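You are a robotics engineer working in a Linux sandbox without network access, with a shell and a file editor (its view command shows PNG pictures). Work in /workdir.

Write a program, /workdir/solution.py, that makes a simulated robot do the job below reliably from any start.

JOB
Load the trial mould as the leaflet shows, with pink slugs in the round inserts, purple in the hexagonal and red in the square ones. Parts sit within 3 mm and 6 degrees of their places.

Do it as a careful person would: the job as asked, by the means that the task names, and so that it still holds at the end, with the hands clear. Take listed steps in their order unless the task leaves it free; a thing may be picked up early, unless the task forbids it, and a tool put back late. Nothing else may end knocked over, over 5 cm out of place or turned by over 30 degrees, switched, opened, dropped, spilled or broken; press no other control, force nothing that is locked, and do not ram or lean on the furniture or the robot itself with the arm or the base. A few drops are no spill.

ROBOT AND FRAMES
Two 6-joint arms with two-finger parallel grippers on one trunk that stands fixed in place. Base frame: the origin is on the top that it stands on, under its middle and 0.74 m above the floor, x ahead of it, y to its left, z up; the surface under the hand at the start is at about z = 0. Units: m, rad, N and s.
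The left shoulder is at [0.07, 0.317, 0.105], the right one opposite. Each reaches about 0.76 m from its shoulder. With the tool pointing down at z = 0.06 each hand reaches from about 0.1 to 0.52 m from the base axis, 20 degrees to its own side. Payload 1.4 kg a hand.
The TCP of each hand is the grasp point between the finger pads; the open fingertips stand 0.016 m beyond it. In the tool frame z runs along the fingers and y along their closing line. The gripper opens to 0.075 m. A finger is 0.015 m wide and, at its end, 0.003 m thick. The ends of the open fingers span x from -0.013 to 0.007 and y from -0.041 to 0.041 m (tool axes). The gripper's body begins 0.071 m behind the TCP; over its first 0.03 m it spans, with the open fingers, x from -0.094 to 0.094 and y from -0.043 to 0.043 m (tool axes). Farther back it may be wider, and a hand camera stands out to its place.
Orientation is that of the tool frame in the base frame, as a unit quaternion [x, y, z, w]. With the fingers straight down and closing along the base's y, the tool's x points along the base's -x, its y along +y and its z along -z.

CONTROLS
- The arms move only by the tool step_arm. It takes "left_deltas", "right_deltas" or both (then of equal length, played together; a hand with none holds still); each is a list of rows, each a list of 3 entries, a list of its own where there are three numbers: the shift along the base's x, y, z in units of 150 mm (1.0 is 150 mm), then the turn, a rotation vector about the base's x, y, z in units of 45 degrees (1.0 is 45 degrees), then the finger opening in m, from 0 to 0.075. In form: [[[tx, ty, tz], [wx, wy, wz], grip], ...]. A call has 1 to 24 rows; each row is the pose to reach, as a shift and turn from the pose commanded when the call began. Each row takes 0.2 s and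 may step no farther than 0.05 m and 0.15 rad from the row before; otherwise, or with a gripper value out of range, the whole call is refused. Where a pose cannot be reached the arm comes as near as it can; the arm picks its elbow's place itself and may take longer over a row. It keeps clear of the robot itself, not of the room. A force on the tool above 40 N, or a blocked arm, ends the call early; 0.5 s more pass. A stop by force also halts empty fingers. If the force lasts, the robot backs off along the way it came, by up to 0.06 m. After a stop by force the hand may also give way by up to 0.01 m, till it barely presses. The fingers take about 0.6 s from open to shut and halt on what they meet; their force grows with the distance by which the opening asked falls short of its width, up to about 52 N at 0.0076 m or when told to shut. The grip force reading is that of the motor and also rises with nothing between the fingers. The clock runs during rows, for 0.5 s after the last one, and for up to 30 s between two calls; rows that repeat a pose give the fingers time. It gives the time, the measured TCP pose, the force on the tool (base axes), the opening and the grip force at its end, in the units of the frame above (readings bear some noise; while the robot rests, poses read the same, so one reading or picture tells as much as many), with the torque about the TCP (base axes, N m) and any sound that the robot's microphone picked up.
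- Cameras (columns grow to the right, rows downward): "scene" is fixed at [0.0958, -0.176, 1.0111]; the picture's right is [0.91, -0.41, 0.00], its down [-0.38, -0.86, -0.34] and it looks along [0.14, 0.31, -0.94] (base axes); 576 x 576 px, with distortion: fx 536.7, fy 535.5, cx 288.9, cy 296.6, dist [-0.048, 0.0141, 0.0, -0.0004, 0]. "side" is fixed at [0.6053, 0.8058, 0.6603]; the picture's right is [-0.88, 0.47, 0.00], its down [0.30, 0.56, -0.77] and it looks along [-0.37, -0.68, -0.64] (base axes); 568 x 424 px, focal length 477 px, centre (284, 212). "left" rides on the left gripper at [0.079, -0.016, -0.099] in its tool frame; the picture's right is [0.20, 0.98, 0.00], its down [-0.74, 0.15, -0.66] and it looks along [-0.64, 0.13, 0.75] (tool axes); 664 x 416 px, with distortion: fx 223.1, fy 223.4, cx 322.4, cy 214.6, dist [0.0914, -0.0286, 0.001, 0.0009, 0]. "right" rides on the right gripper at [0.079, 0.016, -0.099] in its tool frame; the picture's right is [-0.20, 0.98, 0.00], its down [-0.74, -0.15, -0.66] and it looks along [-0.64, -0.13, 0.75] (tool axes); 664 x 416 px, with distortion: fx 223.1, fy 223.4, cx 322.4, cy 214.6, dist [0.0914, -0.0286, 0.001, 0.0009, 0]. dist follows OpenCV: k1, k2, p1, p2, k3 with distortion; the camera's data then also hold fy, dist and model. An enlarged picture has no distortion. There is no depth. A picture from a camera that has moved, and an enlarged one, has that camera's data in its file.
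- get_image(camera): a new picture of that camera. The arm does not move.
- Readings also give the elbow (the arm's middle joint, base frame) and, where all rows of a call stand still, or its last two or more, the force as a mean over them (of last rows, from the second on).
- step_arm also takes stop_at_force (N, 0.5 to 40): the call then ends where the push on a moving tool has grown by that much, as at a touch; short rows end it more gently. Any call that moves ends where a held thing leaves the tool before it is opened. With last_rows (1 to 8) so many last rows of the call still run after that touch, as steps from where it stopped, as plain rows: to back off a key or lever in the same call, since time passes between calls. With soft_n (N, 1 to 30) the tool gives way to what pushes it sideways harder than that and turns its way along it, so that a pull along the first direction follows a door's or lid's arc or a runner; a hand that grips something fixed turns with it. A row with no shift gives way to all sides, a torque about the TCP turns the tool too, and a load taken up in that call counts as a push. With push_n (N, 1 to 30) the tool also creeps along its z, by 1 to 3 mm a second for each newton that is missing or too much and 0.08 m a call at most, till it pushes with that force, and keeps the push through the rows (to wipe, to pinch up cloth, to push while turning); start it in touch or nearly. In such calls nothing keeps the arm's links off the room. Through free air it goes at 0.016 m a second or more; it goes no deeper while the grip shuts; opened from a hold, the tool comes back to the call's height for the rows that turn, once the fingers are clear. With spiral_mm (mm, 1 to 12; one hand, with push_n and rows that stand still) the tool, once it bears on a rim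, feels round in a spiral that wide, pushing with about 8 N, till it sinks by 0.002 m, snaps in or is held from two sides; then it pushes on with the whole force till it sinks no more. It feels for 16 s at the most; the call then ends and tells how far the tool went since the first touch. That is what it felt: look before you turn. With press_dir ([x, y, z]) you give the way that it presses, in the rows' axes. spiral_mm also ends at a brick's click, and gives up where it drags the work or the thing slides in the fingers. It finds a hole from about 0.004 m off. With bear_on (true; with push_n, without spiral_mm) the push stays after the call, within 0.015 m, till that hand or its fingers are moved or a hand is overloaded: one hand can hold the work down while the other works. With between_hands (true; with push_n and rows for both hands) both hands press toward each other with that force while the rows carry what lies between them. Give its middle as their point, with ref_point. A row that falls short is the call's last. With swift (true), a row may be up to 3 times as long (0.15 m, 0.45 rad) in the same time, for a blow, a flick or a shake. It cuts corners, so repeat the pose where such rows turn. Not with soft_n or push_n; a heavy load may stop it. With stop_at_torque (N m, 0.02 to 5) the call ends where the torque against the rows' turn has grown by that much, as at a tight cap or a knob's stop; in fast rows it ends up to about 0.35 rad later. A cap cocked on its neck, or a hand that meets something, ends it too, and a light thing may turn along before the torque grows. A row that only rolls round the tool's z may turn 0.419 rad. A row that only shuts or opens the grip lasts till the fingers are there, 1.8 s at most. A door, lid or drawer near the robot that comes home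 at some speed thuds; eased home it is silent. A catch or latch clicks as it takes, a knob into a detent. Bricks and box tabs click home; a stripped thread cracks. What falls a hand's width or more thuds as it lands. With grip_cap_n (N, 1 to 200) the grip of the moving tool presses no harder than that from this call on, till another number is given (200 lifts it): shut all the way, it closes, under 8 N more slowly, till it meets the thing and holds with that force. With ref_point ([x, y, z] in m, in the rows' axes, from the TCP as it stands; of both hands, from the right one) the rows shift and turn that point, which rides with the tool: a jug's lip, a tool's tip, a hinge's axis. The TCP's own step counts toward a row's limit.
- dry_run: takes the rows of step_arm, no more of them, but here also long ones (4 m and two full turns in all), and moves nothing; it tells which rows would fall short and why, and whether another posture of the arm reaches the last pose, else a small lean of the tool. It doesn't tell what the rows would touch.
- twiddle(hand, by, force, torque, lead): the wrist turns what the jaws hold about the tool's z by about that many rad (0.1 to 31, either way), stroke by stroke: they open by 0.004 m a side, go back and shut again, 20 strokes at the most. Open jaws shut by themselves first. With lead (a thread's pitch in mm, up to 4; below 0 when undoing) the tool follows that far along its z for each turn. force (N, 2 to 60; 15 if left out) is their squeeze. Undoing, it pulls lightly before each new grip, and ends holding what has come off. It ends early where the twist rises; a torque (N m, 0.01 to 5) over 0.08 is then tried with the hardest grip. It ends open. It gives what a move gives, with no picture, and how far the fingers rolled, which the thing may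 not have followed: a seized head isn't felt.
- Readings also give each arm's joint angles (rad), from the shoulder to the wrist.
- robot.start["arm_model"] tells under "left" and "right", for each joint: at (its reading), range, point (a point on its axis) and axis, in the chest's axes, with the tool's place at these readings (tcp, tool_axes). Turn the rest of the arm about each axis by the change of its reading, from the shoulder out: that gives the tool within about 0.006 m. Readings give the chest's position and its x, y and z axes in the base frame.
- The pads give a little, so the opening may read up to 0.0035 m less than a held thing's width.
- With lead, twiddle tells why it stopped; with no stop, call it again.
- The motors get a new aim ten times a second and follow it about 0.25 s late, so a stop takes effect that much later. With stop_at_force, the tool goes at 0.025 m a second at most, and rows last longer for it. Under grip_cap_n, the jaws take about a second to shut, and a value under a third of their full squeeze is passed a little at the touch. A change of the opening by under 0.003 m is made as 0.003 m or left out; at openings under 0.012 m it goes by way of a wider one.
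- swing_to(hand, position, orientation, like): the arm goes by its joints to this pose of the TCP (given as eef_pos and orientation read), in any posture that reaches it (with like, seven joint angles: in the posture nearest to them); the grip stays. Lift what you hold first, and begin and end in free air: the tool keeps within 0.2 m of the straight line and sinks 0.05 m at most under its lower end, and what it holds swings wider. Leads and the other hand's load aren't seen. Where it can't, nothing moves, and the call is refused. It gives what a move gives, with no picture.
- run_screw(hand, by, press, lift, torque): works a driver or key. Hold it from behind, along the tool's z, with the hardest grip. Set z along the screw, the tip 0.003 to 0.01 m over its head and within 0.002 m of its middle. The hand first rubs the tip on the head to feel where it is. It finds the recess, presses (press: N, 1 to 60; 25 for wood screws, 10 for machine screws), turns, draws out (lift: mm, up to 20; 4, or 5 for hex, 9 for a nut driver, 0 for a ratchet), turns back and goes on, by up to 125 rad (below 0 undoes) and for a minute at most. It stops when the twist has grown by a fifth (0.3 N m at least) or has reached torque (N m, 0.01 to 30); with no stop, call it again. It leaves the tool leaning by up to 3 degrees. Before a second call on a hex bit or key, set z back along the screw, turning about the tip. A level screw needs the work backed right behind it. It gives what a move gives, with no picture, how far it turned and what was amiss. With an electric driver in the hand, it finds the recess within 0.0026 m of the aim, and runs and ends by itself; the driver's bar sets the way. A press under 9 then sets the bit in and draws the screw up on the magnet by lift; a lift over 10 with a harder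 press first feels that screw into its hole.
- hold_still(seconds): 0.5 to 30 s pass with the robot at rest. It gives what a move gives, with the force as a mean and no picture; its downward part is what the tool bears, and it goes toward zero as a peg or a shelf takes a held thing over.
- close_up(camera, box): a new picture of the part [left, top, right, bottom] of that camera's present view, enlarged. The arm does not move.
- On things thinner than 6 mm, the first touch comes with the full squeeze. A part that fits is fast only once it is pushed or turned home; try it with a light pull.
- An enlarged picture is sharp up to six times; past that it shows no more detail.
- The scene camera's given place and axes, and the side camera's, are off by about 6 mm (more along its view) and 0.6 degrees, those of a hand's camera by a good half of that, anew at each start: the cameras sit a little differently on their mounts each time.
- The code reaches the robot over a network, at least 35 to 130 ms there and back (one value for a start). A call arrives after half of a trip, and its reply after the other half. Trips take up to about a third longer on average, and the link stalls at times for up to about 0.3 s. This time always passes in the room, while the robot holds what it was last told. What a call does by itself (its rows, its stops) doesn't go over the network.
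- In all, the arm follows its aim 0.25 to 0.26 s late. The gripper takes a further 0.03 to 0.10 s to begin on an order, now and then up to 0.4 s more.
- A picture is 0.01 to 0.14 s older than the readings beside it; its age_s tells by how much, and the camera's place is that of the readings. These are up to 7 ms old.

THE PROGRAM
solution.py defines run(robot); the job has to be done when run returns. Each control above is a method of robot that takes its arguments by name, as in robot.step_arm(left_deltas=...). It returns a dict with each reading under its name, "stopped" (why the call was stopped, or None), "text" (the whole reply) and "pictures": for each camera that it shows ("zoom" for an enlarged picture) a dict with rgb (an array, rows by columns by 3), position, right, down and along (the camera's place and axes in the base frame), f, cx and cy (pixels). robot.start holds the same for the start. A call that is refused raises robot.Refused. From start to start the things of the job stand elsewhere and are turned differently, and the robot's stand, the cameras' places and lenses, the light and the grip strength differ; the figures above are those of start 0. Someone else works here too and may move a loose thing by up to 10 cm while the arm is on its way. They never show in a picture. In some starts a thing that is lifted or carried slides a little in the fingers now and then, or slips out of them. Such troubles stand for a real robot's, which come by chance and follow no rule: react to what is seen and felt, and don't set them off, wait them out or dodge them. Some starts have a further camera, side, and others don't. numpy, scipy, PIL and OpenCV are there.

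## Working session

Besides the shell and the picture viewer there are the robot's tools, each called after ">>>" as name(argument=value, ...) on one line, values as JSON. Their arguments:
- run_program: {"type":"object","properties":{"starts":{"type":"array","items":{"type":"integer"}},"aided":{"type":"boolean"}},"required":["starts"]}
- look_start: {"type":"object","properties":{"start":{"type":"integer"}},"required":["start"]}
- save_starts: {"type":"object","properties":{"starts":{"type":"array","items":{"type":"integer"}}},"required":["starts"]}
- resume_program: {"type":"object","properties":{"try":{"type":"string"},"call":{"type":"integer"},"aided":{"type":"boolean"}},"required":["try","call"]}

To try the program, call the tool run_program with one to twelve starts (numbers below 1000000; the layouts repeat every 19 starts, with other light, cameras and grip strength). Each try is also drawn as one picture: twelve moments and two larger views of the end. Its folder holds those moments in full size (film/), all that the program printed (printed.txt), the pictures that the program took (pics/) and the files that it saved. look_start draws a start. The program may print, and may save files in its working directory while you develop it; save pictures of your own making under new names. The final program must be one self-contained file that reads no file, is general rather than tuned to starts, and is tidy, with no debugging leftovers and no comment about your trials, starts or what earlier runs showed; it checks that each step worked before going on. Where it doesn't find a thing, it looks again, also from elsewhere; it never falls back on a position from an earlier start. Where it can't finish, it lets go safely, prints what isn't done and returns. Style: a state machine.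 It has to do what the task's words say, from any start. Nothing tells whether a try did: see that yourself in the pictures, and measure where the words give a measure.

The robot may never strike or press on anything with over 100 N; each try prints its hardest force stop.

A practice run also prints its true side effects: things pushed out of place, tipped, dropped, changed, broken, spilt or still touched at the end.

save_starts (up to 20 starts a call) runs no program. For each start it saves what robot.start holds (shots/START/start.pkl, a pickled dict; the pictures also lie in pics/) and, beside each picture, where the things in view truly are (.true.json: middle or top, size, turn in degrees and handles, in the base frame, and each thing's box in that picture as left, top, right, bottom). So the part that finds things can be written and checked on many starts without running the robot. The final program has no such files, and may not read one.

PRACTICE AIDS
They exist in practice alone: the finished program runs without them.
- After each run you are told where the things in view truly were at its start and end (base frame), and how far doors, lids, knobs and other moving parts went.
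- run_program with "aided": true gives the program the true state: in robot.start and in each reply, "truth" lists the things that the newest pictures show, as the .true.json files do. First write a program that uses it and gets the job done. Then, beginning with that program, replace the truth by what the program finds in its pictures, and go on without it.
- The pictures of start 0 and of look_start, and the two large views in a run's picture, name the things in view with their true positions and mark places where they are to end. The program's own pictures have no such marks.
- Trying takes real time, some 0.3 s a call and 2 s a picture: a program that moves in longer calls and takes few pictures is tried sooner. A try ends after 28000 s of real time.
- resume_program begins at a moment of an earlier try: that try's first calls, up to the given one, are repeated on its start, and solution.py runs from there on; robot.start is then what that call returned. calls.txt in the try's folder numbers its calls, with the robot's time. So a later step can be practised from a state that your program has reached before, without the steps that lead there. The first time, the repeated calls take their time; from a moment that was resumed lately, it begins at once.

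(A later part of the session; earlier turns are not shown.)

```bash
cd /workdir && wc -l dev/src/* && cat dev/build.py && cat dev/src/a_geom.py dev/src/c_shapes.py
```

```text
  107 dev/src/a_geom.py
  129 dev/src/c_shapes.py
  128 dev/src/d_parts.py
  223 dev/src/e_view.py
  115 dev/src/f_kin.py
   93 dev/src/g_hand.py
  274 dev/src/h_bench.py
  155 dev/src/i_plan.py
  547 dev/src/j_loader.py
 1771 total
"""build.py [shim...] -> solution.py ; build.py core -> dev/core.py only"""
import sys,glob,re
src=''.join(open(f).read() for f in sorted(glob.glob('/workdir/dev/src/*.py'))).rstrip()+'\n'
open('/workdir/dev/core.py','w').write(src+'\n\ndef note(*a):\n    pass\n')
if sys.argv[1:]!=['core']:
    if not sys.argv[1:]: src=re.sub(r'(?m)^ *note\(.*\n','',src)
    for f in sys.argv[1:]: src+='\n\n'+open(f).read()
    open('/workdir/solution.py','w').write(src)
"""Load the trial mould: inserts, slugs, guide pins, lid and thermometer, in the leaflet's order.

One arm does the job, guided by its hand camera.  Every part is a small edge model that is fitted
to the pictures.  Views of the mould calibrate the arm; each held part is then measured in the
fingers, steered over its hole, lowered by touch, let go and checked by sight.
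"""
from copy import copy
from dataclasses import dataclass, field, replace
from enum import Enum, auto
from functools import cached_property

import cv2
import numpy as np
from scipy.optimize import least_squares
from scipy.spatial import ConvexHull
from scipy.spatial.transform import Rotation

MM = 0.001
DEG = np.pi / 180
UP = np.array([0.0, 0.0, 1.0])
DOWN = np.diag([-1.0, 1.0, -1.0])


# ---------------------------------------------------------------------------- poses

def turn(vector):
    """Rotation matrices from rotation vectors."""
    vector = np.asarray(vector, float)
    return Rotation.from_rotvec(vector.reshape(-1, 3)).as_matrix().reshape(vector.shape[:-1] + (3, 3))


def about(axis, angle):
    """Rotation matrices about the x (0), y (1) or z (2) axis."""
    return turn(np.multiply.outer(angle, np.eye(3)[axis]))


def rotvec(matrix):
    return Rotation.from_matrix(matrix[..., :3, :3]).as_rotvec()


def pose(position=(0, 0, 0), rotation=np.eye(3)):
    """Homogeneous transforms; both arguments may be stacks."""
    position = np.asarray(position, float)
    result = np.zeros(np.broadcast_shapes(position.shape[:-1], rotation.shape[:-2]) + (4, 4))
    result[..., :3, :3], result[..., :3, 3], result[..., 3, 3] = rotation, position, 1
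    return result


def flat_pose(x, y, z=0.0, yaw=0.0):
    return pose((x, y, z), about(2, yaw))


def inverse(transform):
    return np.linalg.inv(transform)


def apply(transform, points):
    points = np.asarray(points, float)
    if transform.ndim == 2:
        return points @ transform[:3, :3].T + transform[:3, 3]
    return points @ np.swapaxes(transform[..., :3, :3], -1, -2) + transform[..., None, :3, 3]


def shifted(transform, shift):
    return pose(shift) @ transform


def raised(transform, height):
    return shifted(transform, np.multiply.outer(height, UP))


def nudged(transform, step, pivot):
    """The transform after a small shift and turn about a pivot, all in its own axes."""
    rotation = turn(step[..., 3:])
    return transform @ pose(step[..., :3] + pivot - rotation @ pivot, rotation)


def step_between(start, end, pivot):
    """The step with which nudged() leads from one transform to the other."""
    change = inverse(start) @ end
    return np.concatenate([change[..., :3, :3] @ pivot + change[..., :3, 3] - pivot, rotvec(change)], -1)


def yaw_of(transform):
    return np.arctan2(transform[..., 1, 0], transform[..., 0, 0])


def lean_of(transform):
    return np.arccos(np.clip(transform[2, 2], -1, 1))


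def levelled(transform, z):
    return flat_pose(transform[0, 3], transform[1, 3], z, yaw_of(transform))


def wrap(angle, period=2 * np.pi):
    return (angle + period / 2) % period - period / 2


def unit(vector):
    return vector / np.maximum(np.linalg.norm(vector, axis=-1, keepdims=True), 1e-12)


def length(vector):
    return np.linalg.norm(vector, axis=-1)


# ---------------------------------------------------------------------------- edge models

ROUND = 48
CONVEX, CONCAVE, SMOOTH = range(3)


def hull(points):
    """Face planes of the convex hull of some points."""
    return np.unique(ConvexHull(points).equations.round(7), axis=0)


class Loft:
    """A surface through a series of anticlockwise rings of points; a solid one runs from bottom to top."""

    def __init__(self, rings, solid=True, creased=True):
        self.rings, self.solid, self.creased = np.array(rings, float), solid, creased
        self.round = self.rings.shape[1] == ROUND
        following = np.roll(self.rings, -1, 1)
        self.normals = unit(np.cross(following[1:] - self.rings[:-1], self.rings[1:] - following[:-1]))
        self.walls = [k for k in range(len(self.rings) - 1)
                      if solid and self.rings[k + 1, 0, 2] - self.rings[k, 0, 2] > 2 * MM]

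    def edges(self, spacing):
        """Rows of point, tangent, the two faces' normals, kind of edge and the length it stands for."""
        rings, normals, rows = self.rings, self.normals, []

        def add(start, end, first, second, kind):
            count = max(1, round(length(end - start) / spacing))
            for share in (np.arange(count) + 0.5) / count:
                rows.append([*(start + share * (end - start)), *unit(end - start), *first, *second,
                             kind, length(end - start) / count])

        for j in range(rings.shape[1]):
            for k in range(1, len(rings) - 1):
                start, end, below, above = rings[k, j - 1], rings[k, j], normals[k - 1, j - 1], normals[k, j - 1]
                bend = np.cross(below, above) @ unit(end - start)
                add(start, end, below, above, CONCAVE if bend > 0 else CONVEX if self.creased and bend < -0.45 else SMOOTH)
            for k in self.walls:
                add(rings[k, j], rings[k + 1, j], normals[k, j - 1], normals[k, j],
                    CONVEX if self.creased and not self.round else SMOOTH)
        return np.array(rows)

    def blocks(self):
        """The convex pieces that hide what lies behind them."""
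        return [hull(self.rings[k:k + 2, ::3 if self.round else 1].reshape(-1, 3)) for k in self.walls]


def lathe(sides, profile, at=(0, 0), longer=0.0, solid=True):
    """A round or polygonal loft; the profile lists (half width, z) in mm."""
    angles = (np.arange(sides) + 0.5) * 2 * np.pi / sides
    x, y = np.array([np.cos(angles), np.sin(angles)]) / (1 if sides == ROUND else np.cos(np.pi / sides))
    return Loft([np.column_stack([half * x + longer * np.sign(x) + at[0], half * y + at[1], np.full(sides, z)]) * MM
                 for half, z in profile], solid)


def bar(sides, half, low, high, chamfers=(0, 0), longer=0.0):
    """A prism or cylinder, with chamfers at its lower and upper rim."""
    lower, upper = chamfers
    profile = [(0, low), (half - lower, low), (half, low + lower), (half, high - upper), (half - upper, high), (0, high)]
    return lathe(sides, list(dict.fromkeys(profile)), longer=longer)


def hole(sides, half, chamfer, z, at=(0, 0)):
    """The chamfered mouth of a hole in a face at height z."""
    profile = [(half + chamfer + 1, z), (half + chamfer, z), (half, z - chamfer), (half, z - chamfer - 1)]
    return lathe(sides, profile, at, solid=False)


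class Shape:
    """A rigid thing made of lofts.  It looks the same after a turn of 1 / symmetry about its z axis."""

    def __init__(self, lofts, symmetry=1, spacing=2 * MM):
        self.lofts, self.symmetry = lofts, symmetry
        self.edges = np.vstack([loft.edges(spacing) for loft in lofts])
        self.blocks = [block for loft in lofts for block in loft.blocks()]
        self.points = np.vstack([loft.rings.reshape(-1, 3) for loft in lofts if loft.solid])
        self.height, self.radius = self.points[:, 2].max(), length(self.points[:, :2]).max()
        self.middle = np.array([0, 0, self.height / 2])

    @cached_property
    def probes(self):
        """A few points that are spread over the whole shape."""
        points, chosen = np.vstack([self.points, self.edges[:, :3]]), [0]
        for _ in range(40):
            chosen.append(length(points[:, None] - points[chosen]).min(1).argmax())
        return points[chosen]

    def joined(self, parts):
        """This shape together with others, given as pairs of shape and pose."""
        whole = copy(self)
        for shape, where in parts:
            edges = shape.edges.copy()
            edges[:, :12] = (edges[:, :12].reshape(-1, 3) @ where[:3, :3].T).reshape(-1, 12)
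            edges[:, :3] += where[:3, 3]
            whole.edges, whole.blocks = np.vstack([whole.edges, edges]), whole.blocks + placed(shape.blocks, where)
        return whole

    def edges_facing(self, eye):
        """Points, tangents and weights of the edges that are turned towards an eye."""
        edges = self.edges
        sight = unit(eye - edges[:, :3])
        first, second = (sight * edges[:, 6:9]).sum(1) > 0, (sight * edges[:, 9:12]).sum(1) > 0
        outline = (first != second) & (edges[:, 12] != CONCAVE)
        crease = first & second & (edges[:, 12] != SMOOTH)
        sharp = (edges[:, 6:9] * edges[:, 9:12]).sum(1) < 0.3
        weight = np.where(outline, 1.0, np.where(sharp, 0.7, 0.3)) * edges[:, 13]
        keep = outline | crease
        return edges[keep, :3], edges[keep, 3:6], weight[keep]


def first_hit(eye, sights, blocks, margin=0.0):
    """At what multiple of each line of sight it first meets one of some convex blocks, grown by a margin."""
    nearest = np.full(len(sights), np.inf)
    for planes in blocks:
        slope = planes[:, :3] @ sights.T + 1e-12
        crossing = (margin - planes[:, :3] @ eye - planes[:, 3])[:, None] / slope
        enter, leave = np.where(slope < 0, crossing, 0).max(0), np.where(slope > 0, crossing, np.inf).min(0)
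        nearest = np.where(enter < leave, np.minimum(nearest, enter), nearest)
    return nearest


def hidden(points, eye, blocks, margin):
    return first_hit(eye, points - eye, blocks, margin) < 1


def placed(blocks, transform):
    return [planes @ inverse(transform) for planes in blocks]
```

```bash
cd /workdir && cat dev/src/d_parts.py dev/src/e_view.py
```

```text
# ---------------------------------------------------------------------------- the kit and the gripper

# Ranges of hue (degrees), saturation and value.  Glare bleaches brass and copper.
GLARE = (20, 70), (0.09, 0.6), (0.93, 1)
COLOURS = {"green": [((100, 180), (0.15, 0.7), (0.15, 1))],
           "steel": [((0, 360), (0, 0.2), (0.3, 1))],
           "white": [((0, 360), (0, 0.18), (0.6, 1))],
           "black": [((0, 360), (0, 1), (0, 0.27))],
           "wood": [((22, 42), (0.3, 0.68), (0.3, 1))],
           "brass": [((37, 95), (0.55, 1), (0.15, 1)), GLARE],
           "copper": [((9, 44), (0.53, 1), (0.15, 1)), GLARE],
           "pink": [((-38, 8), (0.18, 0.55), (0.35, 1))],
           "purple": [((255, 315), (0.25, 1), (0.12, 1))],
           "red": [((-14, 9), (0.56, 1), (0.2, 1))]}


@dataclass(eq=False)
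class Kind:
    """A kind of thing.  Lengths are in mm."""
    name: str
    shape: Shape
    colour: str
    patch: tuple            # half length, half width and height of what shows the colour
    host: "Kind" = None     # what it is put on
    seats: list = ()        # its places on the host
    entry: float = 0        # how far it slides into or on to its seat
    width: float = 0        # its width between the fingers, along its x axis
    hold: float = 0         # height at which the pads take it
    squeeze: float = 25     # grip force in N
    give: float = 0         # the share by which that force narrows it
    sunk: float = 0         # how deep it stands in the rack; such a part cannot stand by itself
    leans: tuple = ()       # leans in degrees at which it can lie after a fall
    other_holds: tuple = ()  # further heights at which it can be taken then
    reversible: bool = False  # whether its two ends are alike

    @property
    def large(self):
        return self.shape.radius > 50 * MM

    @cached_property
    def pinched(self):
        """Its shape between the fingers."""
        if not self.give:
            return self.shape
        return Shape([Loft(loft.rings * (1 - self.give, 1, 1)) for loft in self.shape.lofts], self.shape.symmetry, 1.5 * MM)

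    @cached_property
    def twins(self):
        """The moves that leave it looking the same."""
        count = min(self.shape.symmetry, 24)
        turns = pose(rotation=about(2, np.arange(count) * 2 * np.pi / count))
        if self.reversible:
            return np.vstack([turns, turns @ pose(2 * self.shape.middle, about(0, np.pi))])
        return turns


def places(points, z):
    return [flat_pose(x * MM, y * MM, z * MM) for x, y in points]


CORNERS = [(x, y) for x in (-86, 86) for y in (-50, 50)]
POCKETS = [("round", ROUND, 16, "brass", "pink", [(-50, -28), (-50, 28)]),
           ("hexagonal", 6, 15, "steel", "purple", [(0, -28), (0, 28)]),
           ("square", 4, 14, "copper", "red", [(50, -28), (50, 28)])]

MOULD = Kind("mould", Shape([bar(4, 64, 0, 28, longer=36)] + [hole(ROUND, 5.4, 1, 28, at) for at in CORNERS]
                            + [hole(sides, half + 0.5, 1, 28, at) for _, sides, half, _, _, points in POCKETS for at in points],
                            spacing=3 * MM), "steel", (100, 64, 28))
RACK = Kind("rack", Shape([bar(4, 30, 0, 28, longer=95)], 2, 3 * MM), "wood", (125, 30, 28))
TRAY = Kind("tray", Shape([bar(4, 64, 0, 4, longer=33)], 2, 3 * MM), "white", (97, 64, 4))
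INSERTS = [Kind(f"{name} insert", Shape([bar(sides, half, 0, 28, (1.2, 0.6)), hole(ROUND, 10.2, 1.5, 28)], sides, 1.5 * MM),
                colour, (15, 15, 26 if colour == "steel" else 16), MOULD, places(points, 14),
                entry=14, width=2 * half, hold=22, leans=(90, 180), other_holds=(14, 7))
           for name, sides, half, colour, _, points in POCKETS]
SLUGS = [Kind(f"{colour} slug", Shape([bar(ROUND, 9, 0, 22, (1.2, 1.2))], ROUND, 1.5 * MM), colour, (9, 9, 15), MOULD,
              places(points, 30), entry=12, width=18, hold=18, squeeze=14, give=0.035,
              leans=(90,), other_holds=(13,), reversible=True)
         for _, _, _, _, colour, points in POCKETS]
HALF_PIN = [(0, 0), (3.55, 0), (4.95, 3.2), (4.95, 16), (8.35, 16), (8.95, 16.6)]
PIN = Kind("guide pin", Shape([lathe(ROUND, HALF_PIN + [(half, 57 - z) for half, z in HALF_PIN[::-1]])], ROUND, 1.5 * MM),
           "black", (9, 9, 42), MOULD, places(CORNERS, 12), entry=16, width=17.9, hold=30, sunk=16,
           leans=(90,), other_holds=(36,), reversible=True)
LID = Kind("lid", Shape([bar(4, 64, 0, 8, longer=36), bar(4, 11, 8, 34, longer=21), hole(ROUND, 3.5, 1, 34)]
                        + [hole(ROUND, 5.4, 0.5, 8, at) for at in CORNERS], 2, 3 * MM),
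           "steel", (100, 64, 8), MOULD, places([(0, 0)], 53), entry=16, width=64, hold=20, squeeze=50)
DIAL_PROFILE = [(0, 0), (2, 0), (3, 2.2), (3, 20), (17.95, 20), (18.95, 21), (18.95, 33), (17.95, 34), (0, 34)]
DIAL = Kind("thermometer", Shape([lathe(ROUND, DIAL_PROFILE), hole(ROUND, 17.1, 0.01, 34.5)], ROUND),
            "steel", (18, 18, 42), LID, places([(0, 0)], 14), entry=20, width=37.8, hold=29.5, sunk=20,
            leans=(50, 90, 180), other_holds=(27,))

STEPS = [INSERTS, SLUGS, [PIN], [LID], [DIAL]]
KINDS = [MOULD, LID, RACK, TRAY, DIAL, PIN, *SLUGS, *INSERTS]

# Sections of a finger in the tool frame: z, front, back, outer and inner face (mm).
FINGER = [(-55, 5.3, -92, 26.4, 1.1), (-24.3, 5.6, -41.2, 13.3, 1.7), (-10.9, 5.7, -29.5, 7.7, 0.9),
          (2.6, 5.7, -17.2, 5.3, 0), (16, 6, -5, 2.8, 0)]
PALM = hull(np.array([(x, y, z) for x in (12, -95) for y in (-70, 70) for z in (-54, -130)]) * MM)
PAD, TIP = np.array([0, 0, 10 * MM]), np.array([0, 0, 12.5 * MM])
FINGERTIPS = np.array([(x, y, 16) for x in (-5, 6) for y in (-12, 12)]) * MM


def finger(side, opening):
    rings = [[(x, side * (y + opening / MM / 2), z)
              for x, y in ((front, inner), (front, outer), (back, outer / 2), (back, inner))][::side]
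             for z, front, back, outer, inner in FINGER]
    return Loft(np.array([*rings, np.tile(np.mean(rings[-1], 0), (4, 1))]) * MM, creased=False)


def hand_blocks(opening):
    """The fingers and the palm, in the tool frame."""
    return finger(1, opening).blocks() + finger(-1, opening).blocks() + [PALM]


def hand_points(opening, camera):
    """Points all over the fingers, palm, wrist and camera, in the tool frame."""
    points = [(x, y, z) for x in np.linspace(-94, 12, 5) for y in np.linspace(-43, 43, 5) for z in (-71, -105)]
    points += [(-44 + 35 * np.cos(a), 35 * np.sin(a), z) for a in np.arange(6) * np.pi / 3 for z in (-150, -200)]
    points += [camera / MM + (x, y, z) for x in (-45, -18, 18) for y in (-20, 20) for z in (-18, 14)]
    for side in (-1, 1):
        for z in (16, 11, 6, 0, -6, -13, -20, -30, -42, -55):
            front, back, outer, inner = (np.interp(z, *np.array(FINGER)[:, [0, k]].T) for k in range(1, 5))
            points += [(x, side * (y + opening / MM / 2), z)
                       for x, y in ((front, inner), (front, outer), (back, outer / 2), (back, inner))]
        points += [(x, side * (y + opening / MM / 2), z)
                   for x, z in ((-48, -24), (-60, -31), (-76, -35), (-92, -39)) for y in (0, 10)]
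    return np.array(points) * MM


# ---------------------------------------------------------------------------- pictures and fitting

class View:
    """A picture with its lens, the camera's pose and the blocks that hide parts of the scene."""

    def __init__(self, picture, camera, blocks=()):
        self.picture, self.rgb, self.camera, self.blocks = picture, picture["rgb"], camera, list(blocks)
        self.size = np.array(self.rgb.shape[1::-1])
        self.focal = np.array([picture["f"], picture.get("fy", picture["f"])])
        self.centre = np.array([picture["cx"], picture["cy"]]) - 0.5
        self.distortion = np.array(picture.get("dist", np.zeros(5)), float)
        self.tone = cv2.GaussianBlur(self.rgb.astype(np.float32) / 255, (0, 0), 0.7)
        self.hsv = cv2.cvtColor(self.tone, cv2.COLOR_RGB2HSV)
        self.fields = {}

    @property
    def eye(self):
        return self.camera[:3, 3]

    def project(self, points):
        local = (np.asarray(points) - self.eye) @ self.camera[:3, :3]
        depth = np.maximum(local[..., 2], 1e-4)
        x, y = local[..., 0] / depth, local[..., 1] / depth
        k1, k2, p1, p2, k3 = self.distortion
        square = np.minimum(x * x + y * y, 3.0)
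        gain = 1 + square * (k1 + square * (k2 + square * k3))
        return np.stack([x * gain + 2 * p1 * x * y + p2 * (square + 2 * x * x),
                         y * gain + p1 * (square + 2 * y * y) + 2 * p2 * x * y], -1) * self.focal + self.centre

    def rays(self, pixels):
        ideal = cv2.undistortPoints(((np.reshape(pixels, (-1, 1, 2)) - self.centre) / self.focal),
                                    np.eye(3), self.distortion)[:, 0]
        return unit(np.column_stack([ideal, np.ones(len(ideal))])) @ self.camera[:3, :3].T

    def on_plane(self, pixels, z):
        rays = self.rays(pixels)
        return self.eye + rays * ((z - self.eye[2]) / np.minimum(rays[:, 2], -1e-3))[:, None]

    def inside(self, pixels, border=3):
        return ((pixels > border) & (pixels < self.size - 1 - border)).all(-1)

    def sees(self, points, blocks=()):
        return self.inside(self.project(points)) & ~hidden(points, self.eye, self.blocks + list(blocks), 1 * MM)

    def scale_at(self, point):
        """Pixels per metre at a point."""
        return self.focal[0] / max((point - self.eye) @ self.camera[:3, 2], 0.03)

    @staticmethod
    def sample(image, pixels):
        pixels = pixels.astype(np.float32)
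        return cv2.remap(image, pixels[..., 0], pixels[..., 1], cv2.INTER_LINEAR, borderMode=cv2.BORDER_REPLICATE)

    def tint(self, colour):
        """A picture that is 1 where this one has the colour, else 0."""
        hue, saturation, value = np.moveaxis(self.hsv, -1, 0)
        return np.any([((hue - first) % 360 <= last - first) & (saturation >= pale) & (saturation <= rich)
                       & (value >= dark) & (value <= bright)
                       for (first, last), (pale, rich), (dark, bright) in COLOURS[colour]], 0).astype(np.float32)

    @cached_property
    def open(self):
        """A picture that is 1 where the view is not blocked."""
        pixels = np.dstack(np.meshgrid(*(np.arange(2.0, size, 4) for size in self.size)))
        blocked = hidden(self.eye + self.rays(pixels), self.eye, self.blocks, 2 * MM)
        return cv2.resize(1 - blocked.reshape(pixels.shape[:2]).astype(np.float32), tuple(self.size))

    def from_above(self, colour, points):
        """How much of a colour a grid of points shows, and which of them are in view."""
        pixels = self.project(points)
        return self.sample(self.tint(colour), pixels), (self.sample(self.open, pixels) > 0.9) & self.inside(pixels)

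    def share(self, kind, where, blocks=()):
        """The share of what is in view of a thing that has its colour."""
        corners = self.project(apply(where, kind.shape.points))
        pixels = np.dstack(np.meshgrid(*np.linspace(corners.min(0), corners.max(0), 40).T))
        rays = self.rays(pixels)
        shown = self.inside(pixels).ravel() & (first_hit(self.eye, rays, placed(kind.shape.blocks, where))
                                               < first_hit(self.eye, rays, self.blocks + list(blocks), 0.5 * MM))
        return self.sample(self.tint(kind.colour), pixels).ravel()[shown].sum() / max(shown.sum(), 1)

    def edge_field(self, blur):
        """Edge strength as a vector at twice the edge normal's angle, spread over about blur pixels."""
        level = max(0, round(2 * np.log2(max(blur, 1))))
        if not self.fields:
            gx, gy = (cv2.Sobel(np.sqrt(self.tone), cv2.CV_32F, *order) / 8 for order in ((1, 0), (0, 1)))
            doubled = np.dstack([(gx * gx - gy * gy).sum(2), 2 * (gx * gy).sum(2)])
            power = length(doubled)[..., None]
            self.fields[None] = doubled / (power + 0.02 ** 2)
        if level not in self.fields:
            self.fields[level] = cv2.GaussianBlur(self.fields[None], (0, 0), 2 ** (level / 2))
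        return self.fields[level]


class Outline:
    """The visible edge points of a shape at some pose in a view, and how they move with the pose."""

    def __init__(self, view, shape, where, blocks=()):
        eye = apply(inverse(where), view.eye)
        points, tangents, weights = shape.edges_facing(eye)
        keep = ~hidden(points + 2 * MM * unit(eye - points), eye, shape.blocks, -0.1 * MM)
        self.whole = weights[keep].sum()
        keep[keep] = view.sees(apply(where, points[keep]), blocks)
        points, tangents, self.weights = points[keep], tangents[keep], weights[keep]
        world = apply(where, points)
        self.pixels = view.project(world)
        slide = np.stack([view.project(world + 1e-5 * axis) - self.pixels for axis in where[:3, :3].T], -1) / 1e-5
        self.motion = np.concatenate([slide, np.cross((points - shape.middle)[:, None], slide)], -1)
        run = np.einsum("nij,nj->ni", slide, tangents)
        self.scale = view.scale_at(apply(where, shape.middle))
        self.weights = self.weights * np.minimum(length(run) / self.scale, 1)
        self.along = unit(run)
        self.across = self.along[:, ::-1] * [1, -1]

    def overlap(self, other):
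        """The share of this outline that runs along another."""
        offsets = (other.pixels - self.pixels[:, None]) / self.scale
        shared = ((np.abs(self.along @ other.along.T) > 0.95) & (length(offsets) < 3 * MM)
                  & (np.abs((offsets * other.across).sum(-1)) < 1.2 * MM))
        return self.weights[shared.any(1)].sum() / max(self.weights.sum(), MM)

    def support(self, view, steps, blur):
        """Mean edge support after each of many small changes of pose."""
        every = max(1, len(self.pixels) // 150)
        across, weights = self.across[::every], self.weights[::every]
        moved = self.pixels[::every] + (steps @ self.motion[::every].reshape(-1, 6).T).reshape(len(steps), -1, 2)
        doubled = np.column_stack([across[:, 0] ** 2 - across[:, 1] ** 2, 2 * across[:, 0] * across[:, 1]])
        values = view.sample(view.edge_field(blur), moved) * view.inside(moved, 0)[..., None]
        return values.reshape(len(steps), -1) @ (doubled * weights[:, None]).ravel() / weights.sum()

    def match(self, view, reach):
        """Distance to the likeliest picture edge across each point, and how clear that edge is."""
        offsets = np.arange(-reach - 1.5, reach + 1.51, 0.5)
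        line = self.pixels[:, None] + offsets[:, None] * self.across[:, None]
        profile = sum(view.sample(view.tone, line + k * self.along[:, None]) for k in (-1.2, 0, 1.2)) / 3
        slope = length((profile[:, 3:] - profile[:, :-3]) / np.sqrt(profile.mean(1, keepdims=True) + 0.01)) / 3
        offsets = offsets[1:-2] + 0.25
        peaks = (slope[:, 1:-1] >= slope[:, :-2]) & (slope[:, 1:-1] > slope[:, 2:])
        appeal = peaks * np.sqrt(slope[:, 1:-1]) * np.exp(-(offsets[1:-1] / reach) ** 2)
        rows, best = np.arange(len(slope)), appeal.argmax(1) + 1
        left, top, right = (slope[rows, best + k] for k in (-1, 0, 1))
        distance = offsets[best] + np.clip(0.25 * (left - right) / np.minimum(left - 2 * top + right, -1e-9), -0.5, 0.5)
        return distance, top ** 2 / (top ** 2 + 0.015 ** 2) * (appeal.max(1) > 0)


@dataclass
class Fit:
    """A fitted pose: the share of edges found, the share and length of those in view, and the information gained."""
    where: np.ndarray
    quality: float = 0.0
    seen: float = 0.0
    extent: float = 0.0
    information: np.ndarray = field(default_factory=lambda: np.zeros((6, 6)))

    @property
    def merit(self):
        """The length of edge that is found beyond what chance would give."""
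        return (self.quality - 0.3) * self.extent


def spread(shift, rise, lean, yaw):
    """Standard deviations of a pose along and about the base axes, from mm and degrees."""
    return np.array([shift * MM, shift * MM, rise * MM, lean * DEG, lean * DEG, yaw * DEG]) + 1e-6


def own_axes(where):
    """The matrix that takes a step in a pose's own axes to the base axes."""
    return np.kron(np.eye(2), where[:3, :3])


def refine(views, shape, start, prior, sigma, blocks=(), reaches=(2.0, 1.2, 0.7, 0.5, 0.4)):
    """Pull a shape's edges on to those in the pictures, looking less far (mm) in each round."""
    where, stiffness = start, own_axes(prior).T @ np.diag(sigma ** -2) @ own_axes(prior)
    for reach in reaches:
        slopes, distances, weights, widths, seen = [], [], [], [], 0.0
        for view in views:
            outline = Outline(view, shape, where, blocks)
            if len(outline.pixels) < 8:
                continue
            pixels = max(reach * MM * outline.scale, 1.5)
            distance, clarity = outline.match(view, pixels)
            noise = np.hypot(0.35, 0.08 * MM * outline.scale)
            slopes.append(np.einsum("ni,nij->nj", outline.across, outline.motion) / noise)
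            distances.append(distance / noise)
            weights.append(np.column_stack([outline.weights, clarity]))
            widths.append(np.full(len(distance), max(0.3 * pixels / noise, 1.0)))
            seen = max(seen, outline.weights.sum() / outline.whole)
        if not slopes:
            return Fit(where)
        slopes, distances, weights, widths = map(np.concatenate, (slopes, distances, weights, widths))
        drift, step = step_between(prior, where, shape.middle), np.zeros(6)
        for _ in range(5):
            trust = weights.prod(1) / (4 * MM) / (1 + ((distances - slopes @ step) / widths) ** 2) ** 1.5
            information = slopes.T @ (slopes * trust[:, None])
            step = np.linalg.solve(information + stiffness, slopes.T @ (trust * distances) - stiffness @ drift)
        where = nudged(where, step, shape.middle)
    found = weights.prod(1) * np.exp(-0.5 * ((distances - slopes @ step) / 2.0) ** 2)
    return Fit(where, found.sum() / weights[:, 0].sum(), seen, weights[:, 0].sum(), information)


def locate(views, shape, guesses, sigma, blocks=(), tries=600):
    """Best fit of a shape near any of the guessed poses, each uncertain by sigma."""
    random, view, leads = np.random.default_rng(0), views[0], []
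    play = max(sigma[:3].max(), sigma[3:5].max() * shape.radius / 2)
    for guess in guesses:
        outline = Outline(view, shape, guess, blocks)
        if len(outline.pixels) < 8:
            continue
        steps, size = np.zeros((1, 6)), 1.0
        while True:
            blur = max(0.4 * size * play, 0.5 * MM) * outline.scale
            steps = np.vstack([steps, steps[random.integers(len(steps), size=tries)]
                               + random.normal(size=(tries, 6)) * sigma * size])
            score = outline.support(view, steps @ own_axes(guess), blur) * np.exp(-0.02 * ((steps / sigma) ** 2).sum(1))
            steps, size = steps[np.argsort(-score)[:12]], size / 2
            if size * play < 0.4 * MM:
                break
        leads.append((score.max(), nudged(guess, steps[0] @ own_axes(guess), shape.middle), guess))
    leads.sort(key=lambda lead: -lead[0])
    fits = [refine(views, shape, start, guess, sigma, blocks) for _, start, guess in leads[:3 + len(leads) // 8]]
    return max(fits, key=lambda fit: fit.merit, default=Fit(guesses[0]))
```

```bash
cd /workdir && cat dev/src/f_kin.py dev/src/g_hand.py
```

```text
# ---------------------------------------------------------------------------- kinematics and calibration

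class Linkage:
    """The arm's geometry.  Angles: swing, shoulder, elbow, wrist pitch, wrist side tilt and roll."""

    LOW = np.array([-2.4, -1.52, 0.42, -1.52, -1.52, -2.04])
    HIGH = np.array([2.4, 2.04, 3.04, 1.52, 1.52, 2.04])

    def __init__(self, model, chest):
        points, axes = np.array(model["point"]) + chest, np.array(model["axis"])
        self.foot = points[0] * [1, 1, 0]
        self.shoulder = np.array([length(points[1, :2] - points[0, :2]), 0, points[1, 2]])
        self.upper, self.fore = length(points[3] - points[1]), length(points[4] - points[3])
        self.crank = model["at"][3] - np.arccos(unit(points[3] - points[1]) @ unit(points[4] - points[3]))
        wrist = points[5] + axes[5] * ((points[6] - points[5]) @ axes[5])
        self.drop = length(wrist - points[4])
        self.tool = np.array(model["tool_axes"]) @ (np.array(model["tcp"]) + chest - wrist)

    def joints(self, angles):
        """Places of the shoulder, elbow, pitch joint and wrist, and the tool's rotation."""
        swing, shoulder, elbow, pitch, side, roll = np.moveaxis(angles, -1, 0)
        plane, places = about(2, swing), [np.broadcast_to(self.shoulder, angles.shape[:-1] + (3,))]
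        for link, angle in ((self.upper, shoulder), (self.fore, shoulder + elbow - self.crank),
                            (self.drop, shoulder + elbow + pitch)):
            places.append(places[-1] + link * np.stack([np.sin(angle), 0 * angle, np.cos(angle)], -1))
        rotation = plane @ about(1, shoulder + elbow + pitch - np.pi) @ about(0, side) @ about(2, roll) @ DOWN
        return [self.foot + np.einsum("...ij,...j->...i", plane, place) for place in places], rotation

    def forward(self, angles):
        places, rotation = self.joints(angles)
        return pose(places[-1] + rotation @ self.tool, rotation)

    def solve(self, tool):
        """Angles for tool poses; out of reach, the elbow comes out straight."""
        wrist = tool[..., :3, 3] - tool[..., :3, :3] @ self.tool - self.foot
        swing = np.arctan2(wrist[..., 1], wrist[..., 0])
        local = about(2, -swing) @ tool[..., :3, :3] @ DOWN
        tilt = np.arctan2(-local[..., 0, 2], local[..., 2, 2])
        out = length(wrist[..., :2]) - self.drop * np.sin(tilt) - self.shoulder[0]
        up = wrist[..., 2] + self.drop * np.cos(tilt) - self.shoulder[2]
        bend = np.arccos(np.clip((out ** 2 + up ** 2 - self.upper ** 2 - self.fore ** 2)
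                                 / (2 * self.upper * self.fore), -1, 1))
        shoulder = np.arctan2(out, up) - np.arctan2(self.fore * np.sin(bend), self.upper + self.fore * np.cos(bend))
        elbow = bend + self.crank
        return np.stack([swing, shoulder, elbow, np.pi - tilt - shoulder - elbow,
                         -np.arcsin(np.clip(local[..., 1, 2], -1, 1)),
                         np.arctan2(local[..., 1, 0], local[..., 1, 1])], -1)


class Calibration:
    """The errors of the arm's joints, its stand and its camera's place, from views of the mould and the fingers.

    The values are six joint offsets, six for the camera, and the stand's height and two leans."""

    SIGMA = np.r_[np.array([0.01, 2, 2, 5, 3, 5]) * DEG, spread(3.5, 3.5, 0.35, 0.35), 2 * MM, 1.5 * DEG, 1.5 * DEG]
    PLAY = np.array([0.03, 0.05, 0.05, 0.15, 0.2, 0.2]) * DEG

    def __init__(self, linkage, nominal_mount):
        self.linkage, self.nominal_mount = linkage, nominal_mount
        self.values = np.zeros(len(self.SIGMA))
        self.sightings, self.fingers = [], []

    def stand(self, values):
        return nudged(np.eye(4), np.r_[0, 0, values[12:15], 0], self.linkage.foot)

    def true_tool(self, reading, values=None):
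        values = self.values if values is None else values
        return self.stand(values) @ self.linkage.forward(self.linkage.solve(reading) + values[:6])

    def angles_for(self, tool):
        return self.linkage.solve(inverse(self.stand(self.values)) @ tool) - self.values[:6]

    def reading_for(self, tool):
        """The readings at tool poses, or as near to them as the joints allow."""
        return self.linkage.forward(np.clip(self.angles_for(tool), Linkage.LOW, Linkage.HIGH))

    def mount(self, values=None):
        values = self.values if values is None else values
        return nudged(self.nominal_mount, values[6:12], np.zeros(3))

    def add_fingers(self, camera, fit):
        """A fit of the fingers' outline, which ties the camera to the tool."""
        covariance = np.linalg.inv(fit.information + np.eye(6)) + np.diag(spread(0.8, 0.8, 0.6, 0.6) ** 2)
        self.fingers.append((inverse(camera) @ fit.where, np.linalg.cholesky(np.linalg.inv(covariance)).T))

    def add_sighting(self, reading, camera, fit):
        """A fit of the mould, weighted by its information and by the play in the joints."""
        angles, relative = self.linkage.solve(reading), inverse(camera) @ fit.where
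        wobble = self.linkage.forward(angles + np.diag(self.PLAY)) @ inverse(self.linkage.forward(angles))
        play = step_between(fit.where, wobble @ fit.where, MOULD.shape.middle)
        covariance = np.linalg.inv(fit.information + np.eye(6)) + play.T @ play + np.diag(spread(0.15, 0.15, 0.05, 0.05) ** 2)
        self.sightings.append((reading, relative, np.linalg.cholesky(np.linalg.inv(covariance)).T))

    def solve(self, mould):
        """Update the calibration; returns the mould's pose in the corrected frame."""
        readings, relatives, weights = map(np.array, zip(*self.sightings))

        def residuals(x):
            seen = self.true_tool(readings, x) @ self.mount(x) @ relatives
            errors = step_between(seen, flat_pose(x[-3], x[-2], 0, x[-1]), MOULD.shape.middle)
            fingers = [weight @ step_between(self.mount(x) @ relative, np.eye(4), np.zeros(3))
                       for relative, weight in self.fingers]
            return np.concatenate([np.einsum("nij,nj->ni", weights, errors).ravel(), *fingers, x[:-3] / self.SIGMA])

        start = np.r_[self.values, mould[0, 3], mould[1, 3], yaw_of(mould)]
        result = least_squares(residuals, start, x_scale=0.01, loss="soft_l1", f_scale=2.0)
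        self.values, (x, y, yaw) = result.x[:-3], result.x[-3:]
        return flat_pose(x, y, 0, yaw)


def camera_pose(picture):
    axes = np.column_stack([picture["right"], picture["down"], picture["along"]])
    return pose(picture["position"], Rotation.from_matrix(axes).as_matrix())


# ---------------------------------------------------------------------------- the hand

def aim(position, heading, tilt=0.0):
    """Tool poses that face along a heading, with the fingers tilted forward from straight down."""
    return pose(position, about(2, heading) @ about(1, -tilt) @ DOWN)


class Hand:
    """One arm with its gripper and camera.  Poses are in the calibrated frame."""

    WIDE = 0.075

    def __init__(self, robot, side):
        self.robot, self.side = robot, side
        self.read(robot.start)
        self.linkage = Linkage(robot.start["arm_model"][side], robot.start["chest position"])
        self.lens = robot.start["pictures"][side]
        self.calibration = Calibration(self.linkage, inverse(self.reading) @ camera_pose(self.lens))
        self.opening = self.WIDE
        self.read(robot.hold_still(seconds=0.5))

    def read(self, reply):
        rotation = Rotation.from_quat(reply[f"{self.side}_orientation"]).as_matrix()
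        self.reading, self.width = pose(reply[f"{self.side}_eef_pos"], rotation), reply[f"{self.side}_grip_width"]
        return reply.get("stopped")

    @property
    def tool(self):
        return self.calibration.true_tool(self.reading)

    def azimuth(self, point):
        offset = point[..., :2] - self.linkage.foot[:2]
        return np.arctan2(offset[..., 1], offset[..., 0])

    def station(self, radius, azimuth, z, swivel=0.0, tilt=0.0):
        """The tool pose in reach that comes nearest to one given about the arm's foot."""
        wish = flat_pose(*self.linkage.foot, azimuth) @ aim((radius, 0, z), swivel, tilt)
        return self.calibration.true_tool(self.calibration.reading_for(wish))

    def reaches(self, tool):
        angles = self.calibration.angles_for(tool)
        return np.abs(np.clip(angles, Linkage.LOW, Linkage.HIGH) - angles).max() < 0.3 * DEG

    def rows(self, path, opening):
        goals = self.calibration.reading_for(np.array(path))
        shifts, turns = goals[:, :3, 3] - self.reading[:3, 3], rotvec(goals @ inverse(self.reading))
        for row in range(1, len(turns)):
            if length(turns[row] - turns[row - 1]) > np.pi:
                turns[row] -= 2 * np.pi * unit(turns[row])
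        return {f"{self.side}_deltas": [[list(shift / 0.15), list(turned / (45 * DEG)), opening]
                                        for shift, turned in zip(shifts, turns)]}

    def follow(self, path, pace=35 * MM, **options):
        """Move through some poses at a pace per row; returns why the arm stopped early, or None."""
        start, steps = self.tool, []
        for goal in path:
            step = step_between(start, goal, np.zeros(3))
            count = int(max(length(step[:3]) / pace, length(step[3:]) / (3.6 * pace))) + 1
            steps += list(nudged(start, np.outer(np.arange(1, count + 1) / count, step), np.zeros(3)))
            start = goal
        for first in range(0, len(steps), 24):
            batch = steps[first:first + 24]
            if stopped := self.read(self.robot.step_arm(**self.rows(batch, self.opening), **options)):
                return stopped
            if length(self.calibration.reading_for(batch[-1])[:3, 3] - self.reading[:3, 3]) > 30 * MM:
                return "the pose is out of reach"
        return None

    def can_follow(self, path, opening):
        """Whether the robot finds all of a path in reach and clear of itself."""
        chosen = np.unique(np.linspace(0, len(path) - 1, 20).round().astype(int))
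        return "every row is in reach" in self.robot.dry_run(**self.rows(np.array(path)[chosen], opening))["text"]

    def set_fingers(self, opening, **options):
        self.opening = opening
        self.read(self.robot.step_arm(**{f"{self.side}_deltas": [[[0, 0, 0], [0, 0, 0], opening]] * 2}, **options))

    def view(self, picture):
        self.reading = camera_pose(picture) @ inverse(self.calibration.nominal_mount)
        return View(picture, self.tool @ self.calibration.mount(), placed(hand_blocks(self.width), self.tool))

    def look(self):
        return self.view(self.robot.get_image(camera=self.side)["pictures"][self.side])

    def zoom(self, point, radius):
        """An enlarged view of what lies within a radius of a point."""
        whole = View(self.lens, self.tool @ self.calibration.mount())
        half = np.clip(radius * whole.scale_at(point), whole.size[1] / 12, whole.size[1] / 2) * whole.size / whole.size[1]
        corner = np.clip(whole.project(point) - half, 0, whole.size - 2 * half)
        reply = self.robot.close_up(camera=self.side, box=[int(v) for v in (*corner, *(corner + 2 * half))])
        return self.view(reply["pictures"]["zoom"])
```

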